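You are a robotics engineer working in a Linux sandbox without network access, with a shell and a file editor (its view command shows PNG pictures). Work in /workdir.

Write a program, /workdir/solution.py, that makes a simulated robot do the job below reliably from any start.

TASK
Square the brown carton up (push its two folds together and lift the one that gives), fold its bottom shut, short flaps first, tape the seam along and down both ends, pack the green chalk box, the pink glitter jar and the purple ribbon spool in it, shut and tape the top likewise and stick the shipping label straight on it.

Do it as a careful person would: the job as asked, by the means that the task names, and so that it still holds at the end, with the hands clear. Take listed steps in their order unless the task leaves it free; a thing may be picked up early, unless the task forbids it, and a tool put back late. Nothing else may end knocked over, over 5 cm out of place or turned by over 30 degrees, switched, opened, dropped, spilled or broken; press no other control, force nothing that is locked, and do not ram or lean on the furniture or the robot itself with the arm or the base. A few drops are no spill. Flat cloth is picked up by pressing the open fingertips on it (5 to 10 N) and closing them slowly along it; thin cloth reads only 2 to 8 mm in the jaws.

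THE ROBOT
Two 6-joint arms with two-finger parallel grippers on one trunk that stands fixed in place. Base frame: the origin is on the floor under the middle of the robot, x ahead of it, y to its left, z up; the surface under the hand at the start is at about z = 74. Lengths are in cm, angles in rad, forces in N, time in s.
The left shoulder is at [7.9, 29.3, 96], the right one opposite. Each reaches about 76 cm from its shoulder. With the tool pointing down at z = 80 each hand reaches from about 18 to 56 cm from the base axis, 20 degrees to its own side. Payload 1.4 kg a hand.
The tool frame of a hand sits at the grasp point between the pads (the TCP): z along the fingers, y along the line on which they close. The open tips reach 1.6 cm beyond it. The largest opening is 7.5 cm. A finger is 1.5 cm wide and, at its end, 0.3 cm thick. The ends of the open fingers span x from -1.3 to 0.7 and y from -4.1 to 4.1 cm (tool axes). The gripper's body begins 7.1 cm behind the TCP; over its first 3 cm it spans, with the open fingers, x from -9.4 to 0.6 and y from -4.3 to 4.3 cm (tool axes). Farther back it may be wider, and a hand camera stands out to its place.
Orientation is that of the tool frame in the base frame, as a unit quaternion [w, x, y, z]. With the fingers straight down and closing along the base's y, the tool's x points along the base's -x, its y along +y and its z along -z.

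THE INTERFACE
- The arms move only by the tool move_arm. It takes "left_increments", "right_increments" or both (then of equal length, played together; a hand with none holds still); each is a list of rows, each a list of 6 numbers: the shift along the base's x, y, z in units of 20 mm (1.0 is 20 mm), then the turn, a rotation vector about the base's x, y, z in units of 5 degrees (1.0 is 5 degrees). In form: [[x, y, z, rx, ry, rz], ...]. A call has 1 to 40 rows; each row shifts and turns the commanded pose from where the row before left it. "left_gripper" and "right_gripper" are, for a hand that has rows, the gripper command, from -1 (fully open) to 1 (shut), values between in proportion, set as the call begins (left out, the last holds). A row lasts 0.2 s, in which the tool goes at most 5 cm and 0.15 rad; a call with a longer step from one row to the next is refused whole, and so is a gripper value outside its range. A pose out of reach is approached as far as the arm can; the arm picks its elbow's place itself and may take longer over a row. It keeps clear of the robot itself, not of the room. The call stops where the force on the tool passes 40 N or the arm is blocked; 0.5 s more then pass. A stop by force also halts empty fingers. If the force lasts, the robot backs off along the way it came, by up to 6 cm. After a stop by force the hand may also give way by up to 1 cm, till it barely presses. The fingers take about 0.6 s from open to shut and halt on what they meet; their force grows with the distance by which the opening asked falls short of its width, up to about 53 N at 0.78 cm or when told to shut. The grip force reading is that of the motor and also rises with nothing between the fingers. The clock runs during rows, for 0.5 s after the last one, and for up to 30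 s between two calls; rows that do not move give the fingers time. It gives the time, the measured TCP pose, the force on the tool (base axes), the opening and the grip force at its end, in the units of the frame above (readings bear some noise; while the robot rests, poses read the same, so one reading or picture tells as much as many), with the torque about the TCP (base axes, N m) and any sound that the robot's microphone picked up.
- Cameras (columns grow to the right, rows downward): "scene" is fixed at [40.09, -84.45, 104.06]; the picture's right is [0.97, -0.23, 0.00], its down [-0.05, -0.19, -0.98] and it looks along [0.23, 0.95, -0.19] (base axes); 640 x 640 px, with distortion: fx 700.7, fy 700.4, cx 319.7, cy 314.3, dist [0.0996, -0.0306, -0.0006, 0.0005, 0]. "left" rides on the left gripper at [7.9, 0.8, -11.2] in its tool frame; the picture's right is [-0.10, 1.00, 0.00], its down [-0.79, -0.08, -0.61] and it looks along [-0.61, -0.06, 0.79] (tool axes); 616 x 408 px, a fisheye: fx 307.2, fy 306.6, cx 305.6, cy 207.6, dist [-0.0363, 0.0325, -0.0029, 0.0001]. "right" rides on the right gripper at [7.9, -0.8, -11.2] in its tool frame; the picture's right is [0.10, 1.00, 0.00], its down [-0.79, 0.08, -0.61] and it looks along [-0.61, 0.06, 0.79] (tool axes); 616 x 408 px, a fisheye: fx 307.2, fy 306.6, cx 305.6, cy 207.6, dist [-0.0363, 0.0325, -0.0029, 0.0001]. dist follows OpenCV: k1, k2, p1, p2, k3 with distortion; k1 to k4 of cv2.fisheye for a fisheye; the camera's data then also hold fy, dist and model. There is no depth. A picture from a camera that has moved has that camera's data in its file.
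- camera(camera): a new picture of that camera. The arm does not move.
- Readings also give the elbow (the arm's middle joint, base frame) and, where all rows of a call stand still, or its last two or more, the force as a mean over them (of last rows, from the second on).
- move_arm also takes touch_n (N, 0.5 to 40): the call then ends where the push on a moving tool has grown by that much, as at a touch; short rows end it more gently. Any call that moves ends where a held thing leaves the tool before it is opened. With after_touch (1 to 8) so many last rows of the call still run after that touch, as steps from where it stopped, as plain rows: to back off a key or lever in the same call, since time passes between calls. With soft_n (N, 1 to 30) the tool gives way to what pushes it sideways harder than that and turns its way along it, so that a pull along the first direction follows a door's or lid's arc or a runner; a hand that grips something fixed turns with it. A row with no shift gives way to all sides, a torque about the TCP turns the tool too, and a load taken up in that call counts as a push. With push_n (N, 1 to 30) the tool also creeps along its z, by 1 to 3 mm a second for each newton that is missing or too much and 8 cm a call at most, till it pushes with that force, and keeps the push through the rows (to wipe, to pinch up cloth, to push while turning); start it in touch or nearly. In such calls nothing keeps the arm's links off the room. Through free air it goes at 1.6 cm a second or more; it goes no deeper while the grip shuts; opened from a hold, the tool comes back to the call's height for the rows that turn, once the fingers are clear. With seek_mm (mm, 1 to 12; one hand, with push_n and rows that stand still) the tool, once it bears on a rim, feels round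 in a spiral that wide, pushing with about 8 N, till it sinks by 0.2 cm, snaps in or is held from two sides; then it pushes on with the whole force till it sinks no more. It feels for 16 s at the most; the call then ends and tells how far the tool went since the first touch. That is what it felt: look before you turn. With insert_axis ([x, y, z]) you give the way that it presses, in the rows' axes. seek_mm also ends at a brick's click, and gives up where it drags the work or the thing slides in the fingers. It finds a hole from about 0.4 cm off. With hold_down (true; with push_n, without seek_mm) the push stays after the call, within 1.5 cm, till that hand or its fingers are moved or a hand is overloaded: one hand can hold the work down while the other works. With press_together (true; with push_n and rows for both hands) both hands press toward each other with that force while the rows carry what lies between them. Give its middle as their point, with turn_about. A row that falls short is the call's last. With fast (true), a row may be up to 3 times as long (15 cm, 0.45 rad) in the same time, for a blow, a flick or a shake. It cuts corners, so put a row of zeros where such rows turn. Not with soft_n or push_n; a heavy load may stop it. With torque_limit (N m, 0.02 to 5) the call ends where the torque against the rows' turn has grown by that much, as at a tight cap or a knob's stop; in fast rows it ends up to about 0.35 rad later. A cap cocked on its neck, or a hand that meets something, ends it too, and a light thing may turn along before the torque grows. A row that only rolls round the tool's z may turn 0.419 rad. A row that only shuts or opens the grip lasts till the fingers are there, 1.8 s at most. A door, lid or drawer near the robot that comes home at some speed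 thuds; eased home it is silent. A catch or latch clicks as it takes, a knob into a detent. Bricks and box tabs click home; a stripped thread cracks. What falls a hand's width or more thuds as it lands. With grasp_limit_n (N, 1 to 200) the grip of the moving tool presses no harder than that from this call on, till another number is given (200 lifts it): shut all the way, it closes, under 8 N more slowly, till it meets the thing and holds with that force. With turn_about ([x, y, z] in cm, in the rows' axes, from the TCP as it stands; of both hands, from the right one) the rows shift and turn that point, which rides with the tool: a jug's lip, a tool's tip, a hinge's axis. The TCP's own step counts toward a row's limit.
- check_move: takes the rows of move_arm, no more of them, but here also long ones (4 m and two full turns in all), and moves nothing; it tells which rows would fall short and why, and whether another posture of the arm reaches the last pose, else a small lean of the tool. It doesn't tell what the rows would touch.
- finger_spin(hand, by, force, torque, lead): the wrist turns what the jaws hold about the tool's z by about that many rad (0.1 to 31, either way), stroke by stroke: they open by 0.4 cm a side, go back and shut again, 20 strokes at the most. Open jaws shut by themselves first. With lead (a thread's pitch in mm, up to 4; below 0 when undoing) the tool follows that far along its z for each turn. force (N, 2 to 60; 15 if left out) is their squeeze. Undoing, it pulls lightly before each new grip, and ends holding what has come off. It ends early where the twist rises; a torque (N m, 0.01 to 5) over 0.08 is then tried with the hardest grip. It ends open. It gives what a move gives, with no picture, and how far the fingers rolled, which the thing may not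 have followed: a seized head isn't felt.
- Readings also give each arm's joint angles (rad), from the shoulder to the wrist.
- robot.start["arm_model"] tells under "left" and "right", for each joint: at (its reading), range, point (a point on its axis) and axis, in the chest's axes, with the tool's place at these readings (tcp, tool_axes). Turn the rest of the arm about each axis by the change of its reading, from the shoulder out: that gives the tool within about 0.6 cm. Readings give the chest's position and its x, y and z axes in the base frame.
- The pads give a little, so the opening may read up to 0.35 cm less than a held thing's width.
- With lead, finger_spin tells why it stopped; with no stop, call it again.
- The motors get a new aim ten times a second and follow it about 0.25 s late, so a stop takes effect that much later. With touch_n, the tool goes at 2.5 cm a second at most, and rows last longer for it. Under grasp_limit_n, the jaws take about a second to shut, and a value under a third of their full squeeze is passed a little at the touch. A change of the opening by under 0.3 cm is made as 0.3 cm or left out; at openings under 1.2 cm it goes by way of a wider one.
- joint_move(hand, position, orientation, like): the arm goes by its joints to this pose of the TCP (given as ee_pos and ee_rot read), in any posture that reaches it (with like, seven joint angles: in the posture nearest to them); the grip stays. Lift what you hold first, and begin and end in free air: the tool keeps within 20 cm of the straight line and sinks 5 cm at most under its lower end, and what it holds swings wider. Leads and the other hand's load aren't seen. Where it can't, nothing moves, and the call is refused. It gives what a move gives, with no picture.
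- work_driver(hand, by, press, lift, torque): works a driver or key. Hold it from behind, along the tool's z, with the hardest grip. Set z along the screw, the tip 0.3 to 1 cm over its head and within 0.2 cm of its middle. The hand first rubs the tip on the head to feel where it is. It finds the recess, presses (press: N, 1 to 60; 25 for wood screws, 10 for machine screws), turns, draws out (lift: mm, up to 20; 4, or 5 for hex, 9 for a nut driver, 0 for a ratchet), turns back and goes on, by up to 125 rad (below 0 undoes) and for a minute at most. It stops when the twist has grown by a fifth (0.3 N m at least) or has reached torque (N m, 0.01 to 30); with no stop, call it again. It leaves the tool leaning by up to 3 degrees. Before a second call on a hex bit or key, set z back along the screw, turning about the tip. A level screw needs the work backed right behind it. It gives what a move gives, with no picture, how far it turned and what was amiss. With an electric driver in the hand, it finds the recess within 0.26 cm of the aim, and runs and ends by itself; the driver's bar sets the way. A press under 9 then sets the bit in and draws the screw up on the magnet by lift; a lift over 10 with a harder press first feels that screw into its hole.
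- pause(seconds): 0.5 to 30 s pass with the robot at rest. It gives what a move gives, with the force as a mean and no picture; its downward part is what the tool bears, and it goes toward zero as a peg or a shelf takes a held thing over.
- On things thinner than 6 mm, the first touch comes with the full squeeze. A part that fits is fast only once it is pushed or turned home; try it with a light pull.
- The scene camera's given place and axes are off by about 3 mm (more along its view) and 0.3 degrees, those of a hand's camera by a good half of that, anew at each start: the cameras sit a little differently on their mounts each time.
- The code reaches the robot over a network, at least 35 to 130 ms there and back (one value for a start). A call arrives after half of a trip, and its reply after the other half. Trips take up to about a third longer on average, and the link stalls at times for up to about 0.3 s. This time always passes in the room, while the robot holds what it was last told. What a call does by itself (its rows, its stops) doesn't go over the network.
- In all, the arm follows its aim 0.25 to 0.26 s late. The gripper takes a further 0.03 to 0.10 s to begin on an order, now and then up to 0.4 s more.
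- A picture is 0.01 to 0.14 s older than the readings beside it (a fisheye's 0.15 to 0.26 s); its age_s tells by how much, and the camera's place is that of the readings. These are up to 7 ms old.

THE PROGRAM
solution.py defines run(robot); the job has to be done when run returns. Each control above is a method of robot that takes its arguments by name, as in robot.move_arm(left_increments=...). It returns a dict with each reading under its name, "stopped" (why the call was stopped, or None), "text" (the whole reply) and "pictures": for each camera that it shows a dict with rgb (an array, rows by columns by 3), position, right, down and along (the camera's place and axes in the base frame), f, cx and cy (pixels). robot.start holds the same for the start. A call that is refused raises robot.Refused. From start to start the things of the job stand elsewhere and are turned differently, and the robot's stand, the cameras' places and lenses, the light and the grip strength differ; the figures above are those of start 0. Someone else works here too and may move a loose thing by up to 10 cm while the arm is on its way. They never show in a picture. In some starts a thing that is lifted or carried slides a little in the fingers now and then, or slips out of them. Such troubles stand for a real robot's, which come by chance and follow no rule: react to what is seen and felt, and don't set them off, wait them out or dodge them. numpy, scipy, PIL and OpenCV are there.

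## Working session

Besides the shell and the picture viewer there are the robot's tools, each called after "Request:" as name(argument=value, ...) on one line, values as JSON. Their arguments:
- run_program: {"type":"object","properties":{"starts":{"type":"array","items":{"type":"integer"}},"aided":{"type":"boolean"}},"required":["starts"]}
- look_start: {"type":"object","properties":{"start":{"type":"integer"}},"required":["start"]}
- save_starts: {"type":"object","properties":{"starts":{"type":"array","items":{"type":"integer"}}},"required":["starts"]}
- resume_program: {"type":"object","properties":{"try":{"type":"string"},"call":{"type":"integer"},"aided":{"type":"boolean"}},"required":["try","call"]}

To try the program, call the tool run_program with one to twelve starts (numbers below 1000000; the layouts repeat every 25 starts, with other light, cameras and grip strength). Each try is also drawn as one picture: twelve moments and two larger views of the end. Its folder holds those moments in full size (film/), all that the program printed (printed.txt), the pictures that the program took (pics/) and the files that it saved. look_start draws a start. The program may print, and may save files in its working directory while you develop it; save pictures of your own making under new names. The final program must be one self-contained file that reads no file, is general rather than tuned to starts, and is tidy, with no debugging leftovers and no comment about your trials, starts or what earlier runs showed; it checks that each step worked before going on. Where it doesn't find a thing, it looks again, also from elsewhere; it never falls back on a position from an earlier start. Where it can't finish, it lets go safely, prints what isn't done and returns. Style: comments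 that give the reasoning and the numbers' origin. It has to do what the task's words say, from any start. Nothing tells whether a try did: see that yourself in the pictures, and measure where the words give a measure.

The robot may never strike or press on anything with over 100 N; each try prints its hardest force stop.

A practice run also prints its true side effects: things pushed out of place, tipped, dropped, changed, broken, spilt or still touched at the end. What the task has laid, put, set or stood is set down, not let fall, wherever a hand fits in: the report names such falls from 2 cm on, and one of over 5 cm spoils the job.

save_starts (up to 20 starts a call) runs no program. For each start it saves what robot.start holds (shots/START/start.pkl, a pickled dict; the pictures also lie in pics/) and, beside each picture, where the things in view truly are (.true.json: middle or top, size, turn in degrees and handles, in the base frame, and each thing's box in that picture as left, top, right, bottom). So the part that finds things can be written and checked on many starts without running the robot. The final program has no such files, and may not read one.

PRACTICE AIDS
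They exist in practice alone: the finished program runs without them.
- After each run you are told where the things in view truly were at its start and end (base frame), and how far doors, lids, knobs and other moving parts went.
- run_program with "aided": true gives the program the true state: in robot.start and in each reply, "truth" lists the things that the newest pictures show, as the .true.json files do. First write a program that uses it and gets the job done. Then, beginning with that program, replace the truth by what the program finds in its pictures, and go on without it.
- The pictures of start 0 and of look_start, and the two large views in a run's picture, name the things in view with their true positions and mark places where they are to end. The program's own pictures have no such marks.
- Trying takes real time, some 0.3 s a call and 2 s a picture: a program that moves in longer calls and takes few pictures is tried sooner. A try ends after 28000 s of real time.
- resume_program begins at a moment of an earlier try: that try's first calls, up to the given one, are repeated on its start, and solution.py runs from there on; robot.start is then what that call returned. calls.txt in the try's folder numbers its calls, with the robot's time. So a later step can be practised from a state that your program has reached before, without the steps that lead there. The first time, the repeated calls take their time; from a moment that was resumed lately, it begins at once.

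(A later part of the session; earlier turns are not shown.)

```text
truly, at the end (base frame, cm): brown carton middle [42.9, -17.2, 86.1], turned -42.0 degrees; green chalk box middle [33.0, 30.4, 75.2], turned 19.0 degrees; brown carton inside top [47.7, -11.9, 90.6], turned -42.0 degrees; pink glitter jar middle [35.9, 12.8, 75.8], turned 70.0 degrees; purple ribbon spool middle [43.0, 20.8, 75.4], turned 109.0 degrees; shipping label middle [61.8, 13.7, 81.5], turned -65.0 degrees; brown carton front bottom flap middle [44.4, -15.5, 93.9], turned to 40.4 degrees (shut 90.0, open 0.0); leaflet middle [66.3, -47.5, 91.4], turned 82.0 degrees; brown carton front top flap middle [42.9, -17.2, 77.5], turned to 0.4 degrees (shut 90.0, open 0.0); blue tape gun middle [63.1, -61.1, 76.9], turned 0.0 degrees; brown carton right wall middle [55.5, -19.0, 86.1], turned to 87.2 degrees (shut 90.0, open 0.0)
truly, parts that move: brown carton front bottom flap turns from 90 (shut) to 0 (open) degrees: 0 at the start, -2 to 75.5 on the way, 40.4 at the end; brown carton left bottom flap turns from 90 (shut) to 0 (open) degrees: 0 at the start, 0 to 148 on the way, 89.1 at the end; brown carton back bottom flap turns from 90 (shut) to 0 (open) degrees: 0 at the start, -15 to 75.7 on the way, 40.5 at the end; brown carton right bottom flap turns from 90 (shut) to 0 (open) degrees: -0 at the start, -0 to 149.2 on the way, 89.6 at the end; brown carton left wall turns from 90 (shut) to 0 (open) degrees: 2 at the start, 2 to 135 on the way, 87.2 at the end; brown carton back wall turns from 90 (shut) to 0 (open) degrees: 178 at the start, 45 to 178 on the way, 92.8 at the end; brown carton left top flap turns from 90 (shut) to 0 (open) degrees: 0 at the start, 0 to 0 on the way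, -0 at the end; brown carton front top flap turns from 90 (shut) to 0 (open) degrees: 0 at the start, 0 to 3.3 on the way, 0.4 at the end
Could not tape its bottom: the gun is not to be found
Could not tape its bottom: the gun is not to be found
Could not tape its bottom: the gun is not to be found
Could not tape its bottom: the gun is not to be found
Could not put the gun back: the gun is not to be found
Could not put the gun back: the gun is not to be found
Could not put the gun back: the gun is not to be found
Could not put the gun back: the gun is not to be found
Not done: tape its bottom, turn it over, pack it, fold its top, tape its top, stick the label on, put the gun back

start 113: the program ran to its end; ended at 1148 s after 552 calls; force stops 0; side effects: none; picture: runs/104_start113/film.png
truly, at the start (base frame, cm): brown carton middle [49.2, -5.8, 74.2], turned -96.0 degrees; green chalk box middle [39.5, 16.3, 75.2], turned -33.0 degrees; brown carton inside top [44.7, -5.3, 81.3], turned -96.0 degrees; pink glitter jar middle [52.9, 12.9, 75.8], turned 92.0 degrees; purple ribbon spool middle [38.4, 30.0, 75.4], turned -95.0 degrees; shipping label middle [56.2, 27.0, 81.5], turned -70.0 degrees; brown carton back bottom flap middle [39.2, -18.8, 75.1], turned to 0.0 degrees (shut 90.0, open 0.0); brown carton front bottom flap middle [40.6, -4.9, 74.2], turned to 0.0 degrees (shut 90.0, open 0.0); brown carton right bottom flap middle [39.2, -21.8, 74.4], turned to -0.0 degrees (shut 90.0, open 0.0); brown carton left bottom flap middle [41.3, -1.9, 74.8], turned to 0.0 degrees (shut 90.0, open 0.0); brown carton back wall middle [47.7, -19.7, 75.1], turned to 178.0 degrees (shut 90.0, open 0.0); brown carton right wall middle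 [47.4, -22.7, 74.4], turned to 2.0 degrees (shut 90.0, open 0.0); brown carton left wall middle [49.5, -2.8, 74.8], turned to 2.0 degrees (shut 90.0, open 0.0); label feeder middle [59.3, 28.1, 77.7], turned -70.0 degrees; brown carton back top flap middle [56.3, -20.6, 75.1], turned to 0.0 degrees (shut 90.0, open 0.0); brown carton right top flap middle [55.6, -23.5, 74.4], turned to -0.0 degrees (shut 90.0, open 0.0)
truly, at the end (base frame, cm): brown carton middle [44.8, -18.2, 86.1], turned -40.0 degrees; green chalk box middle [39.8, 16.2, 75.2], turned -32.0 degrees; brown carton inside top [49.4, -12.7, 90.6], turned -40.0 degrees; pink glitter jar middle [33.5, 38.6, 75.8], turned 112.0 degrees; purple ribbon spool middle [38.4, 30.0, 75.4], turned -95.0 degrees; shipping label middle [56.2, 27.0, 81.5], turned -70.0 degrees; blue tape gun middle [50.9, -45.2, 76.9], turned -9.0 degrees; brown carton front bottom flap middle [47.1, -15.5, 91.2], turned to 90.3 degrees (shut 90.0, open 0.0); brown carton front top flap middle [44.8, -18.2, 77.5], turned to -0.1 degrees (shut 90.0, open 0.0)
truly, parts that move: brown carton back bottom flap turns from 90 (shut) to 0 (open) degrees: 0 at the start, -11.7 to 90.3 on the way, 90.3 at the end; brown carton front bottom flap turns from 90 (shut) to 0 (open) degrees: 0 at the start, -1.8 to 90.3 on the way, 90.3 at the end; brown carton right bottom flap turns from 90 (shut) to 0 (open) degrees: -0 at the start, -0 to 143.9 on the way, 90 at the end; brown carton left bottom flap turns from 90 (shut) to 0 (open) degrees: 0 at the start, 0 to 147.6 on the way, 90 at the end; brown carton back wall turns from 90 (shut) to 0 (open) degrees: 178 at the start, 45 to 178 on the way, 91.3 at the end; brown carton right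 wall turns from 90 (shut) to 0 (open) degrees: 2 at the start, 2 to 135 on the way, 88.7 at the end; brown carton left wall turns from 90 (shut) to 0 (open) degrees: 2 at the start, 2 to 135 on the way, 88.7 at the end; brown carton back top flap turns from 90 (shut) to 0 (open) degrees: 0 at the start, 0 to 1.9 on the way, 1.7 at the end
Could not tape its bottom: the tape does not cover the seam and both ends
Could not tape its bottom: the tape does not cover the seam and both ends
Could not tape its bottom: the tape does not cover the seam and both ends
Could not tape its bottom: the tape does not cover the seam and both ends
Not done: tape its bottom, turn it over, pack it, fold its top, tape its top, stick the label on

start 116: the program ran to its end; ended at 392 s after 197 calls; force stops 0; side effects: none; picture: runs/104_start116/film.png
truly, at the start (base frame, cm): brown carton middle [49.1, -18.8, 74.2], turned -25.0 degrees; green chalk box middle [47.6, 6.9, 75.2], turned 154.0 degrees; brown carton inside top [47.2, -22.9, 81.3], turned -25.0 degrees; pink glitter jar middle [42.6, 19.6, 75.8], turned 144.0 degrees; purple ribbon spool middle [60.7, -4.2, 75.4], turned 5.0 degrees; shipping label middle [57.7, 25.9, 81.5], turned -99.0 degrees; brown carton left bottom flap middle [42.9, -25.0, 74.8], turned to 0.0 degrees (shut 90.0, open 0.0); brown carton left wall middle [46.4, -17.5, 74.8], turned to 2.0 degrees (shut 90.0, open 0.0); brown carton front bottom flap middle [45.5, -26.6, 74.2], turned to 0.0 degrees (shut 90.0, open 0.0); brown carton left top flap middle [49.9, -10.1, 74.8], turned to 0.0 degrees (shut 90.0, open 0.0); brown carton front top flap middle [52.8, -11.0, 74.2], turned to 0.0 degrees (shut 90.0, open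 0.0); brown carton back bottom flap middle [58.1, -32.6, 75.1], turned to 0.0 degrees (shut 90.0, open 0.0); brown carton back wall middle [61.8, -24.8, 75.1], turned to 178.0 degrees (shut 90.0, open 0.0); label feeder middle [60.9, 25.3, 77.7], turned -99.0 degrees; brown carton back top flap middle [65.5, -16.9, 75.1], turned to 0.0 degrees (shut 90.0, open 0.0)
truly, at the end (base frame, cm): brown carton middle [47.2, -10.5, 74.2], turned -98.0 degrees; green chalk box middle [39.5, 31.0, 75.2], turned 180.0 degrees; brown carton inside top [42.8, -9.8, 81.3], turned -98.0 degrees; pink glitter jar middle [42.6, 19.6, 75.8], turned 144.0 degrees; purple ribbon spool middle [50.0, 34.9, 75.4], turned 3.0 degrees; shipping label middle [57.7, 25.9, 81.5], turned -99.0 degrees; brown carton right bottom flap middle [36.7, -26.2, 74.4], turned to -0.0 degrees (shut 90.0, open 0.0); blue tape gun middle [55.4, -53.8, 76.9], turned 21.0 degrees; brown carton back bottom flap middle [36.8, -23.1, 75.0], turned to 0.5 degrees (shut 90.0, open 0.0); brown carton right wall middle [44.9, -27.3, 74.4], turned to 2.0 degrees (shut 90.0, open 0.0); brown carton back wall middle [45.3, -24.3, 75.1], turned to 178.0 degrees (shut 90.0, open 0.0)
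truly, parts that move: brown carton left bottom flap turns from 90 (shut) to 0 (open) degrees: 0 at the start, 0 to 0 on the way, 0 at the end; brown carton left wall turns from 90 (shut) to 0 (open) degrees: 2 at the start, 2 to 2 on the way, 2 at the end; brown carton front bottom flap turns from 90 (shut) to 0 (open) degrees: 0 at the start, 0 to 0.1 on the way, 0.1 at the end; brown carton left top flap turns from 90 (shut) to 0 (open) degrees: 0 at the start, 0 to 0.4 on the way, 0.3 at the end; brown carton front top flap turns from 90 (shut) to 0 (open) degrees: 0 at the start, 0 to 0.1 on the way, 0 at the end; brown carton back bottom flap turns from 90 (shut) to 0 (open) degrees: 0 at the start, 0 to 0.6 on the way, 0.5 at the end; brown carton back wall turns from 90 (shut) to 0 (open) degrees: 178 at the start, 178 to 178 on the way, 178 at the end; brown carton back top flap turns from 90 (shut) to 0 (open) degrees: 0 at the start, 0 to 0 on the way, 0 at the end
Could not square the carton: the flat carton has been moved
Could not square the carton: the flat carton has been moved
Could not square the carton: the flat carton has been moved
Could not square the carton: the flat carton has been moved
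Not done: square the carton, stand it up, fold its bottom, tape its bottom, turn it over, pack it, fold its top, tape its top, stick the label on

start 131: the program ran to its end; ended at 1409 s after 724 calls; force stops 0; side effects: none; picture: runs/104_start131/film.png
truly, at the start (base frame, cm): brown carton middle [46.2, -15.0, 74.2], turned -60.0 degrees; green chalk box middle [31.3, 0.6, 75.2], turned -85.0 degrees; brown carton inside top [42.4, -17.3, 81.3], turned -60.0 degrees; pink glitter jar middle [44.8, 2.6, 75.8], turned -121.0 degrees; purple ribbon spool middle [38.6, 14.2, 75.4], turned -69.0 degrees; shipping label middle [48.5, 21.2, 81.5], turned -107.0 degrees; brown carton left bottom flap middle [37.6, -16.6, 74.8], turned to 0.0 degrees (shut 90.0, open 0.0); brown carton front bottom flap middle [38.8, -19.4, 74.2], turned to 0.0 degrees (shut 90.0, open 0.0); brown carton left wall middle [44.7, -12.4, 74.8], turned to 2.0 degrees (shut 90.0, open 0.0); brown carton back bottom flap middle [45.9, -31.4, 75.1], turned to 0.0 degrees (shut 90.0, open 0.0); brown carton right bottom flap middle [47.8, -33.8, 74.4], turned to -0.0 degrees (shut 90.0, open 0.0); label feeder middle [51.7, 20.2, 77.7], turned -107.0 degrees; brown carton back wall middle [53.3, -27.1, 75.1], turned to 178.0 degrees (shut 90.0, open 0.0); brown carton left top flap middle [51.8, -8.2, 74.8], turned to 0.0 degrees (shut 90.0, open 0.0); brown carton right wall middle [54.9, -29.7, 74.4], turned to 2.0 degrees (shut 90.0, open 0.0); brown carton front top flap middle [53.7, -10.6, 74.2], turned to 0.0 degrees (shut 90.0, open 0.0)
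truly, at the end (base frame, cm): brown carton middle [53.4, -11.4, 79.2], turned -42.0 degrees; shipping label middle [45.7, -18.2, 84.5], turned -129.0 degrees; blue tape gun middle [49.4, -50.8, 76.9], turned 24.0 degrees; brown carton back wall middle [44.1, -22.4, 79.2], turned to 91.4 degrees (shut 90.0, open 0.0); brown carton back top flap middle [46.4, -19.7, 84.3], turned to 90.1 degrees (shut 90.0, open 0.0); brown carton right top flap middle [53.6, -21.4, 83.9], turned to 89.8 degrees (shut 90.0, open 0.0)
truly, parts that move: brown carton left bottom flap turns from 90 (shut) to 0 (open) degrees: 0 at the start, 0 to 146.2 on the way, 89.7 at the end; brown carton front bottom flap turns from 90 (shut) to 0 (open) degrees: 0 at the start, -2.3 to 90.4 on the way, 90 at the end; brown carton left wall turns from 90 (shut) to 0 (open) degrees: 2 at the start, 2 to 135 on the way, 88.6 at the end; brown carton back bottom flap turns from 90 (shut) to 0 (open) degrees: 0 at the start, -11.8 to 90.2 on the way, 90 at the end; brown carton right bottom flap turns from 90 (shut) to 0 (open) degrees: -0 at the start, -0 to 144.2 on the way, 89.7 at the end; brown carton back wall turns from 90 (shut) to 0 (open) degrees: 178 at the start, 45 to 178 on the way, 91.4 at the end; brown carton left top flap turns from 90 (shut) to 0 (open) degrees: 0 at the start, 0 to 146.9 on the way, 89.8 at the end; brown carton right wall turns from 90 (shut) to 0 (open) degrees: 2 at the start, 2 to 135 on the way, 88.6 at the end
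Could not stick the label on: row 4 (row 4: the arm would meet the other arm; short by 1.1 cm and 0.0 rad)
The carton is packed, taped and labelled.

start 132: the program ran to its end; ended at 1682 s after 834 calls; force stops 1, the hardest at 40 N; side effects: none; picture: runs/104_start132/film.png
truly, at the start (base frame, cm): brown carton middle [48.0, -12.6, 74.2], turned -67.0 degrees; green chalk box middle [42.2, 16.0, 75.2], turned 45.0 degrees; brown carton inside top [43.9, -14.3, 81.3], turned -67.0 degrees; pink glitter jar middle [42.6, 3.4, 75.8], turned 72.0 degrees; purple ribbon spool middle [55.1, 34.9, 75.4], turned -176.0 degrees; shipping label middle [62.6, 18.6, 81.5], turned -54.0 degrees; brown carton left bottom flap middle [39.3, -13.0, 74.8], turned to 0.0 degrees (shut 90.0, open 0.0); brown carton front bottom flap middle [40.1, -15.9, 74.2], turned to 0.0 degrees (shut 90.0, open 0.0); brown carton left wall middle [46.9, -9.8, 74.8], turned to 2.0 degrees (shut 90.0, open 0.0); brown carton back bottom flap middle [45.4, -28.9, 75.1], turned to 0.0 degrees (shut 90.0, open 0.0); brown carton left top flap middle [54.5, -6.7, 74.8], turned to 0.0 degrees (shut 90.0, open 0.0); brown carton right bottom flap middle [47.0, -31.5, 74.4], turned to -0.0 degrees (shut 90.0, open 0.0); brown carton front top flap middle [56.0, -9.3, 74.2], turned to 0.0 degrees (shut 90.0, open 0.0); brown carton back wall middle [53.4, -25.5, 75.1], turned to 178.0 degrees (shut 90.0, open 0.0); brown carton right wall middle [54.6, -28.3, 74.4], turned to 2.0 degrees (shut 90.0, open 0.0); brown carton back top flap middle [61.4, -22.2, 75.1], turned to 0.0 degrees (shut 90.0, open 0.0)
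truly, at the end (base frame, cm): shipping label middle [50.1, -17.9, 84.5], turned -131.0 degrees; brown carton back wall middle [47.0, -20.9, 79.2], turned to 90.5 degrees (shut 90.0, open 0.0); brown carton back top flap middle [49.4, -18.2, 84.3], turned to 90.2 degrees (shut 90.0, open 0.0)
truly, parts that move: brown carton left bottom flap turns from 90 (shut) to 0 (open) degrees: 0 at the start, 0 to 145 on the way, 89.7 at the end; brown carton front bottom flap turns from 90 (shut) to 0 (open) degrees: 0 at the start, -3.8 to 90.3 on the way, 90 at the end; brown carton left wall turns from 90 (shut) to 0 (open) degrees: 2 at the start, 2 to 135 on the way, 89.5 at the end; brown carton back bottom flap turns from 90 (shut) to 0 (open) degrees: 0 at the start, -5.5 to 90.3 on the way, 90 at the end; brown carton left top flap turns from 90 (shut) to 0 (open) degrees: 0 at the start, 0 to 146.8 on the way, 90 at the end; brown carton right bottom flap turns from 90 (shut) to 0 (open) degrees: -0 at the start, -0 to 140.8 on the way, 89.7 at the end; brown carton front top flap turns from 90 (shut) to 0 (open) degrees: 0 at the start, 0 to 90.4 on the way, 90.3 at the end; brown carton back wall turns from 90 (shut) to 0 (open) degrees: 178 at the start, 45 to 178 on the way, 90.5 at the end
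Could not find the things: the ribbon spool is not to be found
Could not put the gun back: row 1 (row 1: the arm can't take that pose from this posture; short by 0.0 cm and 0.07 rad)
The carton is packed, taped and labelled.

start 146: the program ran to its end; ended at 665 s after 345 calls; force stops 0; side effects: none; picture: runs/104_start146/film.png
truly, at the start (base frame, cm): brown carton middle [49.4, -13.1, 74.2], turned -99.0 degrees; green chalk box middle [36.9, 4.6, 75.2], turned 36.0 degrees; brown carton inside top [45.0, -12.4, 81.3], turned -99.0 degrees; pink glitter jar middle [32.5, -6.3, 75.8], turned 153.0 degrees; purple ribbon spool middle [51.0, 6.9, 75.4], turned -62.0 degrees; shipping label middle [64.7, 2.7, 81.5], turned -64.0 degrees; brown carton back bottom flap middle [38.7, -25.5, 75.1], turned to 0.0 degrees (shut 90.0, open 0.0); brown carton right bottom flap middle [38.6, -28.6, 74.4], turned to -0.0 degrees (shut 90.0, open 0.0); brown carton front bottom flap middle [40.9, -11.7, 74.2], turned to 0.0 degrees (shut 90.0, open 0.0); brown carton left bottom flap middle [41.7, -8.8, 74.8], turned to 0.0 degrees (shut 90.0, open 0.0); brown carton back wall middle [47.2, -26.9, 75.1], turned to 178.0 degrees (shut 90.0, open 0.0); brown carton right wall middle [46.8, -29.9, 74.4], turned to 2.0 degrees (shut 90.0, open 0.0); brown carton left wall middle [49.9, -10.1, 74.8], turned to 2.0 degrees (shut 90.0, open 0.0); brown carton back top flap middle [55.8, -28.2, 75.1], turned to 0.0 degrees (shut 90.0, open 0.0); brown carton right top flap middle [54.9, -31.1, 74.4], turned to -0.0 degrees (shut 90.0, open 0.0); brown carton front top flap middle [57.9, -14.4, 74.2], turned to 0.0 degrees (shut 90.0, open 0.0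)
truly, at the end (base frame, cm): brown carton middle [39.8, -21.8, 86.1], turned -46.0 degrees; green chalk box middle [32.5, 27.8, 75.2], turned -1.0 degrees; brown carton inside top [45.0, -16.8, 90.6], turned -46.0 degrees; pink glitter jar middle [38.7, 19.4, 75.8], turned 172.0 degrees; purple ribbon spool middle [51.0, 6.9, 75.4], turned -62.0 degrees; shipping label middle [64.7, 2.7, 81.5], turned -64.0 degrees; brown carton front bottom flap middle [41.7, -19.9, 93.5], turned to 48.8 degrees (shut 90.0, open 0.0); brown carton right bottom flap middle [49.8, -21.6, 91.0], turned to 86.8 degrees (shut 90.0, open 0.0); blue tape gun middle [57.2, -49.3, 76.9], turned 7.0 degrees; brown carton right wall middle [52.2, -24.2, 86.1], turned to 88.3 degrees (shut 90.0, open 0.0); brown carton front top flap middle [40.3, -21.4, 77.5], turned to 8.6 degrees (shut 90.0, open 0.0); brown carton right top flap middle [52.2, -24.2, 77.9], turned to -0.0 degrees (shut 90.0, open 0.0); brown carton left bottom flap middle [40.4, -12.2, 90.9], turned to 89.0 degrees (shut 90.0, open 0.0)
truly, parts that move: brown carton back bottom flap turns from 90 (shut) to 0 (open) degrees: 0 at the start, -15 to 0 on the way, -6.3 at the end; brown carton right bottom flap turns from 90 (shut) to 0 (open) degrees: -0 at the start, -0 to 144.8 on the way, 86.8 at the end; brown carton front bottom flap turns from 90 (shut) to 0 (open) degrees: 0 at the start, -3.4 to 90.4 on the way, 48.8 at the end; brown carton left bottom flap turns from 90 (shut) to 0 (open) degrees: 0 at the start, 0 to 148.3 on the way, 89 at the end; brown carton back wall turns from 90 (shut) to 0 (open) degrees: 178 at the start, 45 to 178 on the way, 91.7 at the end; brown carton right wall turns from 90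 (shut) to 0 (open) degrees: 2 at the start, 2 to 135 on the way, 88.3 at the end; brown carton left wall turns from 90 (shut) to 0 (open) degrees: 2 at the start, 2 to 135 on the way, 88.3 at the end; brown carton back top flap turns from 90 (shut) to 0 (open) degrees: 0 at the start, -0.2 to 2 on the way, 0.9 at the end
Could not fold its bottom: row 6 (row 6: the arm would meet the other arm; short by 1.2 cm and 0.105 rad)
Could not fold its bottom: an arm would meet the robot
Could not fold its bottom: row 2 (row 2: the arm would meet the other arm; short by 0.5 cm and 0.07 rad)
Could not fold its bottom: row 7 (row 7: the arm would meet the other arm; short by 0.5 cm and 0.017 rad)
Not done: fold its bottom, tape its bottom, turn it over, pack it, fold its top, tape its top, stick the label on

start 129: the program ran to its end; ended at 1542 s after 801 calls; force stops 0; side effects: none; picture: runs/104_start129/film.png
truly, at the start (base frame, cm): brown carton middle [44.4, -12.4, 74.2], turned -110.0 degrees; green chalk box middle [51.5, 4.0, 75.2], turned -89.0 degrees; brown carton inside top [40.2, -10.9, 81.3], turned -110.0 degrees; pink glitter jar middle [28.8, 22.2, 75.8], turned 65.0 degrees; purple ribbon spool middle [59.9, 6.8, 75.4], turned -165.0 degrees; shipping label middle [53.8, 17.5, 81.5], turned -90.0 degrees; brown carton back bottom flap middle [31.5, -22.7, 75.1], turned to 0.0 degrees (shut 90.0, open 0.0); brown carton back wall middle [39.6, -25.6, 75.1], turned to 178.0 degrees (shut 90.0, open 0.0); brown carton right bottom flap middle [30.9, -25.7, 74.4], turned to -0.0 degrees (shut 90.0, open 0.0); brown carton front bottom flap middle [36.2, -9.5, 74.2], turned to 0.0 degrees (shut 90.0, open 0.0); brown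 carton left bottom flap middle [37.6, -6.8, 74.8], turned to 0.0 degrees (shut 90.0, open 0.0); brown carton left wall middle [45.4, -9.6, 74.8], turned to 2.0 degrees (shut 90.0, open 0.0); brown carton back top flap middle [47.8, -28.5, 75.1], turned to 0.0 degrees (shut 90.0, open 0.0); brown carton front top flap middle [52.5, -15.3, 74.2], turned to 0.0 degrees (shut 90.0, open 0.0); brown carton left top flap middle [53.1, -12.4, 74.8], turned to 0.0 degrees (shut 90.0, open 0.0); blue tape gun middle [46.9, -50.1, 76.9], turned 10.0 degrees
truly, at the end (base frame, cm): brown carton middle [57.7, -13.5, 79.3], turned -25.0 degrees; green chalk box middle [57.7, -22.4, 75.9], turned 148.0 degrees; brown carton inside top [54.6, -20.0, 74.8], turned -25.0 degrees; pink glitter jar middle [52.3, -18.4, 76.5], turned 166.0 degrees; shipping label middle [53.8, 17.5, 81.5], turned -90.0 degrees; blue tape gun middle [46.7, -50.0, 76.9], turned 11.0 degrees; brown carton back top flap middle [51.6, -26.7, 87.9], turned to -1.4 degrees (shut 90.0, open 0.0); brown carton back wall middle [51.7, -26.6, 79.2], turned to 90.7 degrees (shut 90.0, open 0.0); brown carton left top flap middle [45.4, -15.7, 87.5], turned to -2.1 degrees (shut 90.0, open 0.0)
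truly, parts that move: brown carton back bottom flap turns from 90 (shut) to 0 (open) degrees: 0 at the start, -15.6 to 90.3 on the way, 89.8 at the end; brown carton back wall turns from 90 (shut) to 0 (open) degrees: 178 at the start, 45 to 178 on the way, 90.7 at the end; brown carton right bottom flap turns from 90 (shut) to 0 (open) degrees: -0 at the start, -0 to 140.7 on the way, 89.7 at the end; brown carton front bottom flap turns from 90 (shut) to 0 (open) degrees: 0 at the start, -1.5 to 90.3 on the way, 89.8 at the end; brown carton left bottom flap turns from 90 (shut) to 0 (open) degrees: 0 at the start, 0 to 146.9 on the way, 89.7 at the end; brown carton left wall turns from 90 (shut) to 0 (open) degrees: 2 at the start, 2 to 135 on the way, 89.3 at the end; brown carton back top flap turns from 90 (shut) to 0 (open) degrees: 0 at the start, -8.1 to 2.4 on the way, -1.4 at the end; brown carton front top flap turns from 90 (shut) to 0 (open) degrees: 0 at the start, 0 to 3.3 on the way, 0.4 at the end
Could not pack it: row 2 (row 2: the arm would meet the robot's body; short by 1.8 cm and 0.0 rad)
Could not pack it: row 1 (row 1: the arm would meet the robot's body; short by 0.5 cm and 0.0 rad)
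Could not fold its top: stopped in row 4 (left hand): the held thing left the tool; the commanded pose is now the measured one
Could not fold its top: stopped in row 4 (left hand): the held thing left the tool; the commanded pose is now the measured one
Could not fold its top: stopped in row 6 (left hand): the held thing left the tool; the commanded pose is now the measured one
Could not fold its top: stopped in row 6 (left hand): the held thing left the tool; the commanded pose is now the measured one
Not done: fold its top, tape its top, stick the label on

start 136: the program ran to its end; ended at 1525 s after 760 calls; force stops 0; side effects: none; picture: runs/104_start136/film.png
truly, at the start (base frame, cm): brown carton middle [51.3, -29.6, 74.2], turned -106.0 degrees; green chalk box middle [47.2, 1.6, 75.2], turned 97.0 degrees; brown carton inside top [47.0, -28.4, 81.3], turned -106.0 degrees; pink glitter jar middle [37.7, -6.1, 75.8], turned -144.0 degrees; purple ribbon spool middle [56.2, 16.0, 75.4], turned -109.0 degrees; shipping label middle [63.7, -2.5, 81.5], turned -122.0 degrees; brown carton front bottom flap middle [43.0, -27.2, 74.2], turned to 0.0 degrees (shut 90.0, open 0.0); brown carton left bottom flap middle [44.2, -24.4, 74.8], turned to 0.0 degrees (shut 90.0, open 0.0); brown carton back bottom flap middle [39.1, -40.6, 75.1], turned to 0.0 degrees (shut 90.0, open 0.0); brown carton right bottom flap middle [38.7, -43.6, 74.4], turned to -0.0 degrees (shut 90.0, open 0.0); brown carton left wall middle [52.2, -26.7, 74.8], turned to 2.0 degrees (shut 90.0, open 0.0); brown carton back wall middle [47.4, -43.0, 75.1], turned to 178.0 degrees (shut 90.0, open 0.0); brown carton left top flap middle [60.1, -29.0,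 74.8], turned to 0.0 degrees (shut 90.0, open 0.0); brown carton front top flap middle [59.6, -32.0, 74.2], turned to 0.0 degrees (shut 90.0, open 0.0); brown carton back top flap middle [55.7, -45.4, 75.1], turned to 0.0 degrees (shut 90.0, open 0.0)
truly, at the end (base frame, cm): brown carton middle [56.2, -12.4, 79.2], turned -43.0 degrees; shipping label middle [49.5, -20.5, 84.5], turned -133.0 degrees; brown carton back wall middle [46.7, -23.2, 79.2], turned to 91.8 degrees (shut 90.0, open 0.0); brown carton back top flap middle [49.1, -20.6, 84.3], turned to 90.1 degrees (shut 90.0, open 0.0); blue tape gun middle [61.7, -60.6, 76.9], turned 31.0 degrees; brown carton right top flap middle [56.2, -22.4, 83.9], turned to 89.9 degrees (shut 90.0, open 0.0)
truly, parts that move: brown carton front bottom flap turns from 90 (shut) to 0 (open) degrees: 0 at the start, -3 to 90.3 on the way, 90 at the end; brown carton left bottom flap turns from 90 (shut) to 0 (open) degrees: 0 at the start, -2 to 148 on the way, 89.7 at the end; brown carton back bottom flap turns from 90 (shut) to 0 (open) degrees: 0 at the start, -19.5 to 90.3 on the way, 90 at the end; brown carton right bottom flap turns from 90 (shut) to 0 (open) degrees: -0 at the start, -0 to 147 on the way, 89.7 at the end; brown carton left wall turns from 90 (shut) to 0 (open) degrees: 2 at the start, 2 to 135 on the way, 88.2 at the end; brown carton back wall turns from 90 (shut) to 0 (open) degrees: 178 at the start, 45 to 178 on the way, 91.8 at the end; brown carton left top flap turns from 90 (shut) to 0 (open) degrees: 0 at the start, 0 to 147.6 on the way, 89.9 at the end; brown carton front top flap turns from 90 (shut) to 0 (open) degrees: 0 at the start, 0 to 90.3 on the way, 90.2 at the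 end
Could not tape its bottom: the gun has slid in the fingers
The carton is packed, taped and labelled.

start 149: the program ran to its end; ended at 1633 s after 809 calls; force stops 0; side effects: none; picture: runs/104_start149/film.png
truly, at the start (base frame, cm): brown carton middle [47.8, -32.9, 74.2], turned -116.0 degrees; green chalk box middle [38.0, 1.0, 75.2], turned -18.0 degrees; brown carton inside top [43.8, -31.0, 81.3], turned -116.0 degrees; pink glitter jar middle [53.7, -16.4, 75.8], turned 64.0 degrees; purple ribbon spool middle [35.6, 16.8, 75.4], turned -109.0 degrees; shipping label middle [50.0, 10.8, 81.5], turned -99.0 degrees; brown carton left bottom flap middle [41.7, -26.7, 74.8], turned to 0.0 degrees (shut 90.0, open 0.0); brown carton front bottom flap middle [40.0, -29.2, 74.2], turned to 0.0 degrees (shut 90.0, open 0.0); brown carton back bottom flap middle [34.0, -41.8, 75.1], turned to 0.0 degrees (shut 90.0, open 0.0); brown carton left wall middle [49.1, -30.2, 74.8], turned to 2.0 degrees (shut 90.0, open 0.0); brown carton right bottom flap middle [33.1, -44.7, 74.4], turned to -0.0 degrees (shut 90.0, open 0.0); brown carton back wall middle [41.8, -45.6, 75.1], turned to 178.0 degrees (shut 90.0, open 0.0); brown carton right wall middle [40.5, -48.3, 74.4], turned to 2.0 degrees (shut 90.0, open 0.0); brown carton left top flap middle [56.6, -33.8, 74.8], turned to 0.0 degrees (shut 90.0, open 0.0); brown carton front top flap middle [55.6, -36.7, 74.2], turned to 0.0 degrees (shut 90.0, open 0.0); brown carton back top flap middle [49.6, -49.3, 75.1], turned to 0.0 degrees (shut 90.0, open 0.0)
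truly, at the end (base frame, cm): brown carton middle [53.0, -15.1, 79.2], turned -62.0 degrees; shipping label middle [50.0, 10.8, 81.5], turned -99.0 degrees; brown carton back top flap middle [43.0, -20.9, 86.4], turned to 53.2 degrees (shut 90.0, open 0.0); brown carton back wall middle [40.5, -22.3, 79.2], turned to 91.6 degrees (shut 90.0, open 0.0); brown carton right top flap middle [49.8, -24.6, 84.0], turned to 88.3 degrees (shut 90.0, open 0.0); brown carton right wall middle [51.6, -27.7, 79.2], turned to 88.4 degrees (shut 90.0, open 0.0); brown carton back bottom flap middle [43.6, -20.6, 74.2], turned to 90.0 degrees (shut 90.0, open 0.0)
truly, parts that move: brown carton left bottom flap turns from 90 (shut) to 0 (open) degrees: 0 at the start, 0 to 146.2 on the way, 89.7 at the end; brown carton front bottom flap turns from 90 (shut) to 0 (open) degrees: 0 at the start, -1.5 to 90.3 on the way, 90 at the end; brown carton back bottom flap turns from 90 (shut) to 0 (open) degrees: 0 at the start, -13.2 to 90.3 on the way, 90 at the end; brown carton left wall turns from 90 (shut) to 0 (open) degrees: 2 at the start, 2 to 134.9 on the way, 88.4 at the end; brown carton right bottom flap turns from 90 (shut) to 0 (open) degrees: -0 at the start, -0 to 141 on the way, 89.7 at the end; brown carton back wall turns from 90 (shut) to 0 (open) degrees: 178 at the start, 45.1 to 178 on the way, 91.6 at the end; brown carton right wall turns from 90 (shut) to 0 (open) degrees: 2 at the start, 2 to 134.9 on the way, 88.4 at the end; brown carton left top flap turns from 90 (shut) to 0 (open) degrees: 0 at the start, 0 to 130.1 on the way, 86.2 at the end
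Could not fold its bottom: an arm would meet the robot
Could not fold its top: row 20 (row 20: the arm would meet the robot's body; short by 0.4 cm and 0.07 rad)
Could not tape its top: the tape does not catch on the end wall
Could not tape its top: the tape does not catch on the end wall
Could not tape its top: the tape does not catch on the end wall
Could not tape its top: the tape does not catch on the end wall
Not done: tape its top, stick the label on
```

```bash
cd /workdir; cat tools/sum.sh; W=190 tools/sum.sh 104 | cut -c1-210 | head -120
```

```text
#!/bin/bash
# sum.sh NNN [pattern]: troubles of each start of a run
for d in /workdir/runs/$1_*; do echo "## $(basename $d) last: $(grep '=====' $d/log.txt | tail -1)"; grep -E "TROUBLE|CRASH|!!|SOUND${2:+|$2}" $d/log.txt | cut -c1-${W:-210} | head -${N:-12}; done
## 104_start106 last: ===== 12 END
  !! margin 646 left -0.01 [ 1.2  1.6  0.2  0.2  2.9 -1.3]
  !! margin 648 left -0.02 [ 1.2  1.6  0.2  0.1  2.9 -1.3]
## 104_start108 last: ===== 12 END
## 104_start109 last: ===== 12 END
TROUBLE row 7 (row 7: the arm would meet the other arm; short by 1.0 cm and 0.07 rad) ['fold_short:rig.play({side: [at(side, stage) for sta']
TROUBLE the label is not in the fingers ['lay_label:raise Trouble("the label is not in the f']
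TROUBLE the label is not in the fingers ['lay_label:raise Trouble("the label is not in the f']
## 104_start110 last: ===== 5 tape its bottom
TROUBLE the gun is not to be found ['move_gun:take_gun(rig, lambda gun: carry_grip(rig', 'take_gun:find(rig, "gun", "right")', 'find:raise Trouble(f"the {name} is not to be ']
TROUBLE the gun is not to be found ['move_gun:take_gun(rig, lambda gun: carry_grip(rig', 'take_gun:find(rig, "gun", "right")', 'find:raise Trouble(f"the {name} is not to be ']
TROUBLE the gun is not to be found ['move_gun:take_gun(rig, lambda gun: carry_grip(rig', 'take_gun:find(rig, "gun", "right")', 'find:raise Trouble(f"the {name} is not to be ']
TROUBLE the gun is not to be found ['move_gun:take_gun(rig, lambda gun: carry_grip(rig', 'take_gun:find(rig, "gun", "right")', 'find:raise Trouble(f"the {name} is not to be ']
TROUBLE the gun is not to be found ['move_gun:take_gun(rig, lambda gun: carry_grip(rig', 'take_gun:find(rig, "gun", "right")', 'find:raise Trouble(f"the {name} is not to be ']
TROUBLE the gun is not to be found ['move_gun:take_gun(rig, lambda gun: carry_grip(rig', 'take_gun:find(rig, "gun", "right")', 'find:raise Trouble(f"the {name} is not to be ']
TROUBLE the gun is not to be found ['move_gun:take_gun(rig, lambda gun: carry_grip(rig', 'take_gun:find(rig, "gun", "right")', 'find:raise Trouble(f"the {name} is not to be ']
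TROUBLE the gun is not to be found ['move_gun:take_gun(rig, lambda gun: carry_grip(rig', 'take_gun:find(rig, "gun", "right")', 'find:raise Trouble(f"the {name} is not to be ']
## 104_start113 last: ===== 12 END
TROUBLE the tape does not cover the seam and both ends ['check_tape:raise Trouble("the tape does not cover t']
TROUBLE the tape does not cover the seam and both ends ['check_tape:raise Trouble("the tape does not cover t']
TROUBLE the tape does not cover the seam and both ends ['check_tape:raise Trouble("the tape does not cover t']
TROUBLE the tape does not cover the seam and both ends ['check_tape:raise Trouble("the tape does not cover t']
## 104_start116 last: ===== 12 END
TROUBLE the flat carton has been moved ['square_up:confirm_flat(rig)', 'confirm_flat:raise Trouble("the flat carton has been ']
TROUBLE the flat carton has been moved ['square_up:confirm_flat(rig)', 'confirm_flat:raise Trouble("the flat carton has been ']
TROUBLE the flat carton has been moved ['square_up:confirm_flat(rig)', 'confirm_flat:raise Trouble("the flat carton has been ']
TROUBLE the flat carton has been moved ['square_up:confirm_flat(rig)', 'confirm_flat:raise Trouble("the flat carton has been ']
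## 104_start129 last: ===== 12 END
TROUBLE row 2 (row 2: the arm would meet the robot's body; short by 1.8 cm and 0.0 rad) ['pack_item:take_item(rig, "left", name, PACKING_LEA', 'take_item:grip = close_in(rig, side, name, cho
TROUBLE row 1 (row 1: the arm would meet the robot's body; short by 0.5 cm and 0.0 rad) ['pack_item:take_item(rig, "left", name, PACKING_LEA', 'take_item:grip = close_in(rig, side, name, cho
TROUBLE stopped in row 4 (left hand): the held thing left the tool; the commanded pose is now the measured one ['fold_short:rig.play({side: [at(side, stage) for sta']
  SOUND 540 ['thud']
TROUBLE stopped in row 4 (left hand): the held thing left the tool; the commanded pose is now the measured one ['fold_short:rig.play({side: [at(side, stage) for sta']
TROUBLE stopped in row 6 (left hand): the held thing left the tool; the commanded pose is now the measured one ['fold_short:rig.play({side: [at(side, stage) for sta']
TROUBLE stopped in row 6 (left hand): the held thing left the tool; the commanded pose is now the measured one ['fold_short:rig.play({side: [at(side, stage) for sta']
## 104_start131 last: ===== 12 END
  !! margin 661 left -0.16 [ 1.2  1.5  0.2  0.7  2.9 -0.9]
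  !! margin 663 left -0.16 [ 1.2  1.5  0.2  0.7  2.9 -0.9]
  !! margin 668 left -0.11 [ 1.2  1.6  0.2  0.6  2.9 -0.9]
TROUBLE row 4 (row 4: the arm would meet the other arm; short by 1.1 cm and 0.0 rad) ['lay_label:rig.go("left", at(11, 8) @ grip)']
## 104_start132 last: ===== 12 END
TROUBLE the ribbon spool is not to be found ['survey:take_stock(rig, views)', 'take_stock:find(rig, name, "left")', 'find:raise Trouble(f"the {name} is not to be ']
TROUBLE row 1 (row 1: the arm can't take that pose from this posture; short by 0.0 cm and 0.07 rad) ['move_gun:lay_gun(rig, place)', 'lay_gun:rig.grip("right", 6.0)', 'grip:self.send({side: 
## 104_start136 last: ===== 12 END
TROUBLE the gun has slid in the fingers ['tape_seam:grip = measure_grip(rig)', 'measure_grip:raise Trouble("the gun has slid in the f']
## 104_start146 last: ===== 12 END
TROUBLE row 6 (row 6: the arm would meet the other arm; short by 1.2 cm and 0.105 rad) ['fold_short:rig.play({side: [at(side, stage) for sta']
TROUBLE an arm would meet the robot ['fold_short:travel(rig, side, eased(rig, side, at(si', 'travel:raise NoWay("an arm would meet the robot']
TROUBLE row 2 (row 2: the arm would meet the other arm; short by 0.5 cm and 0.07 rad) ['fold_short:rig.play({side: [at(side, stage) for sta']
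TROUBLE row 7 (row 7: the arm would meet the other arm; short by 0.5 cm and 0.017 rad) ['fold_short:rig.play({side: [at(side, stage) for sta']
## 104_start149 last: ===== 12 END
TROUBLE an arm would meet the robot ['fold_short:travel(rig, side, eased(rig, side, at(si', 'travel:raise NoWay("an arm would meet the robot']
TROUBLE row 20 (row 20: the arm would meet the robot's body; short by 0.4 cm and 0.07 rad) ['crease_long:rig.play(through(first, 76, 20), rest=12']
TROUBLE the tape does not catch on the end wall ['tape_seam:raise Trouble("the tape does not catch o']
TROUBLE the tape does not catch on the end wall ['tape_seam:raise Trouble("the tape does not catch o']
TROUBLE the tape does not catch on the end wall ['tape_seam:raise Trouble("the tape does not catch o']
TROUBLE the tape does not catch on the end wall ['tape_seam:raise Trouble("the tape does not catch o']
```

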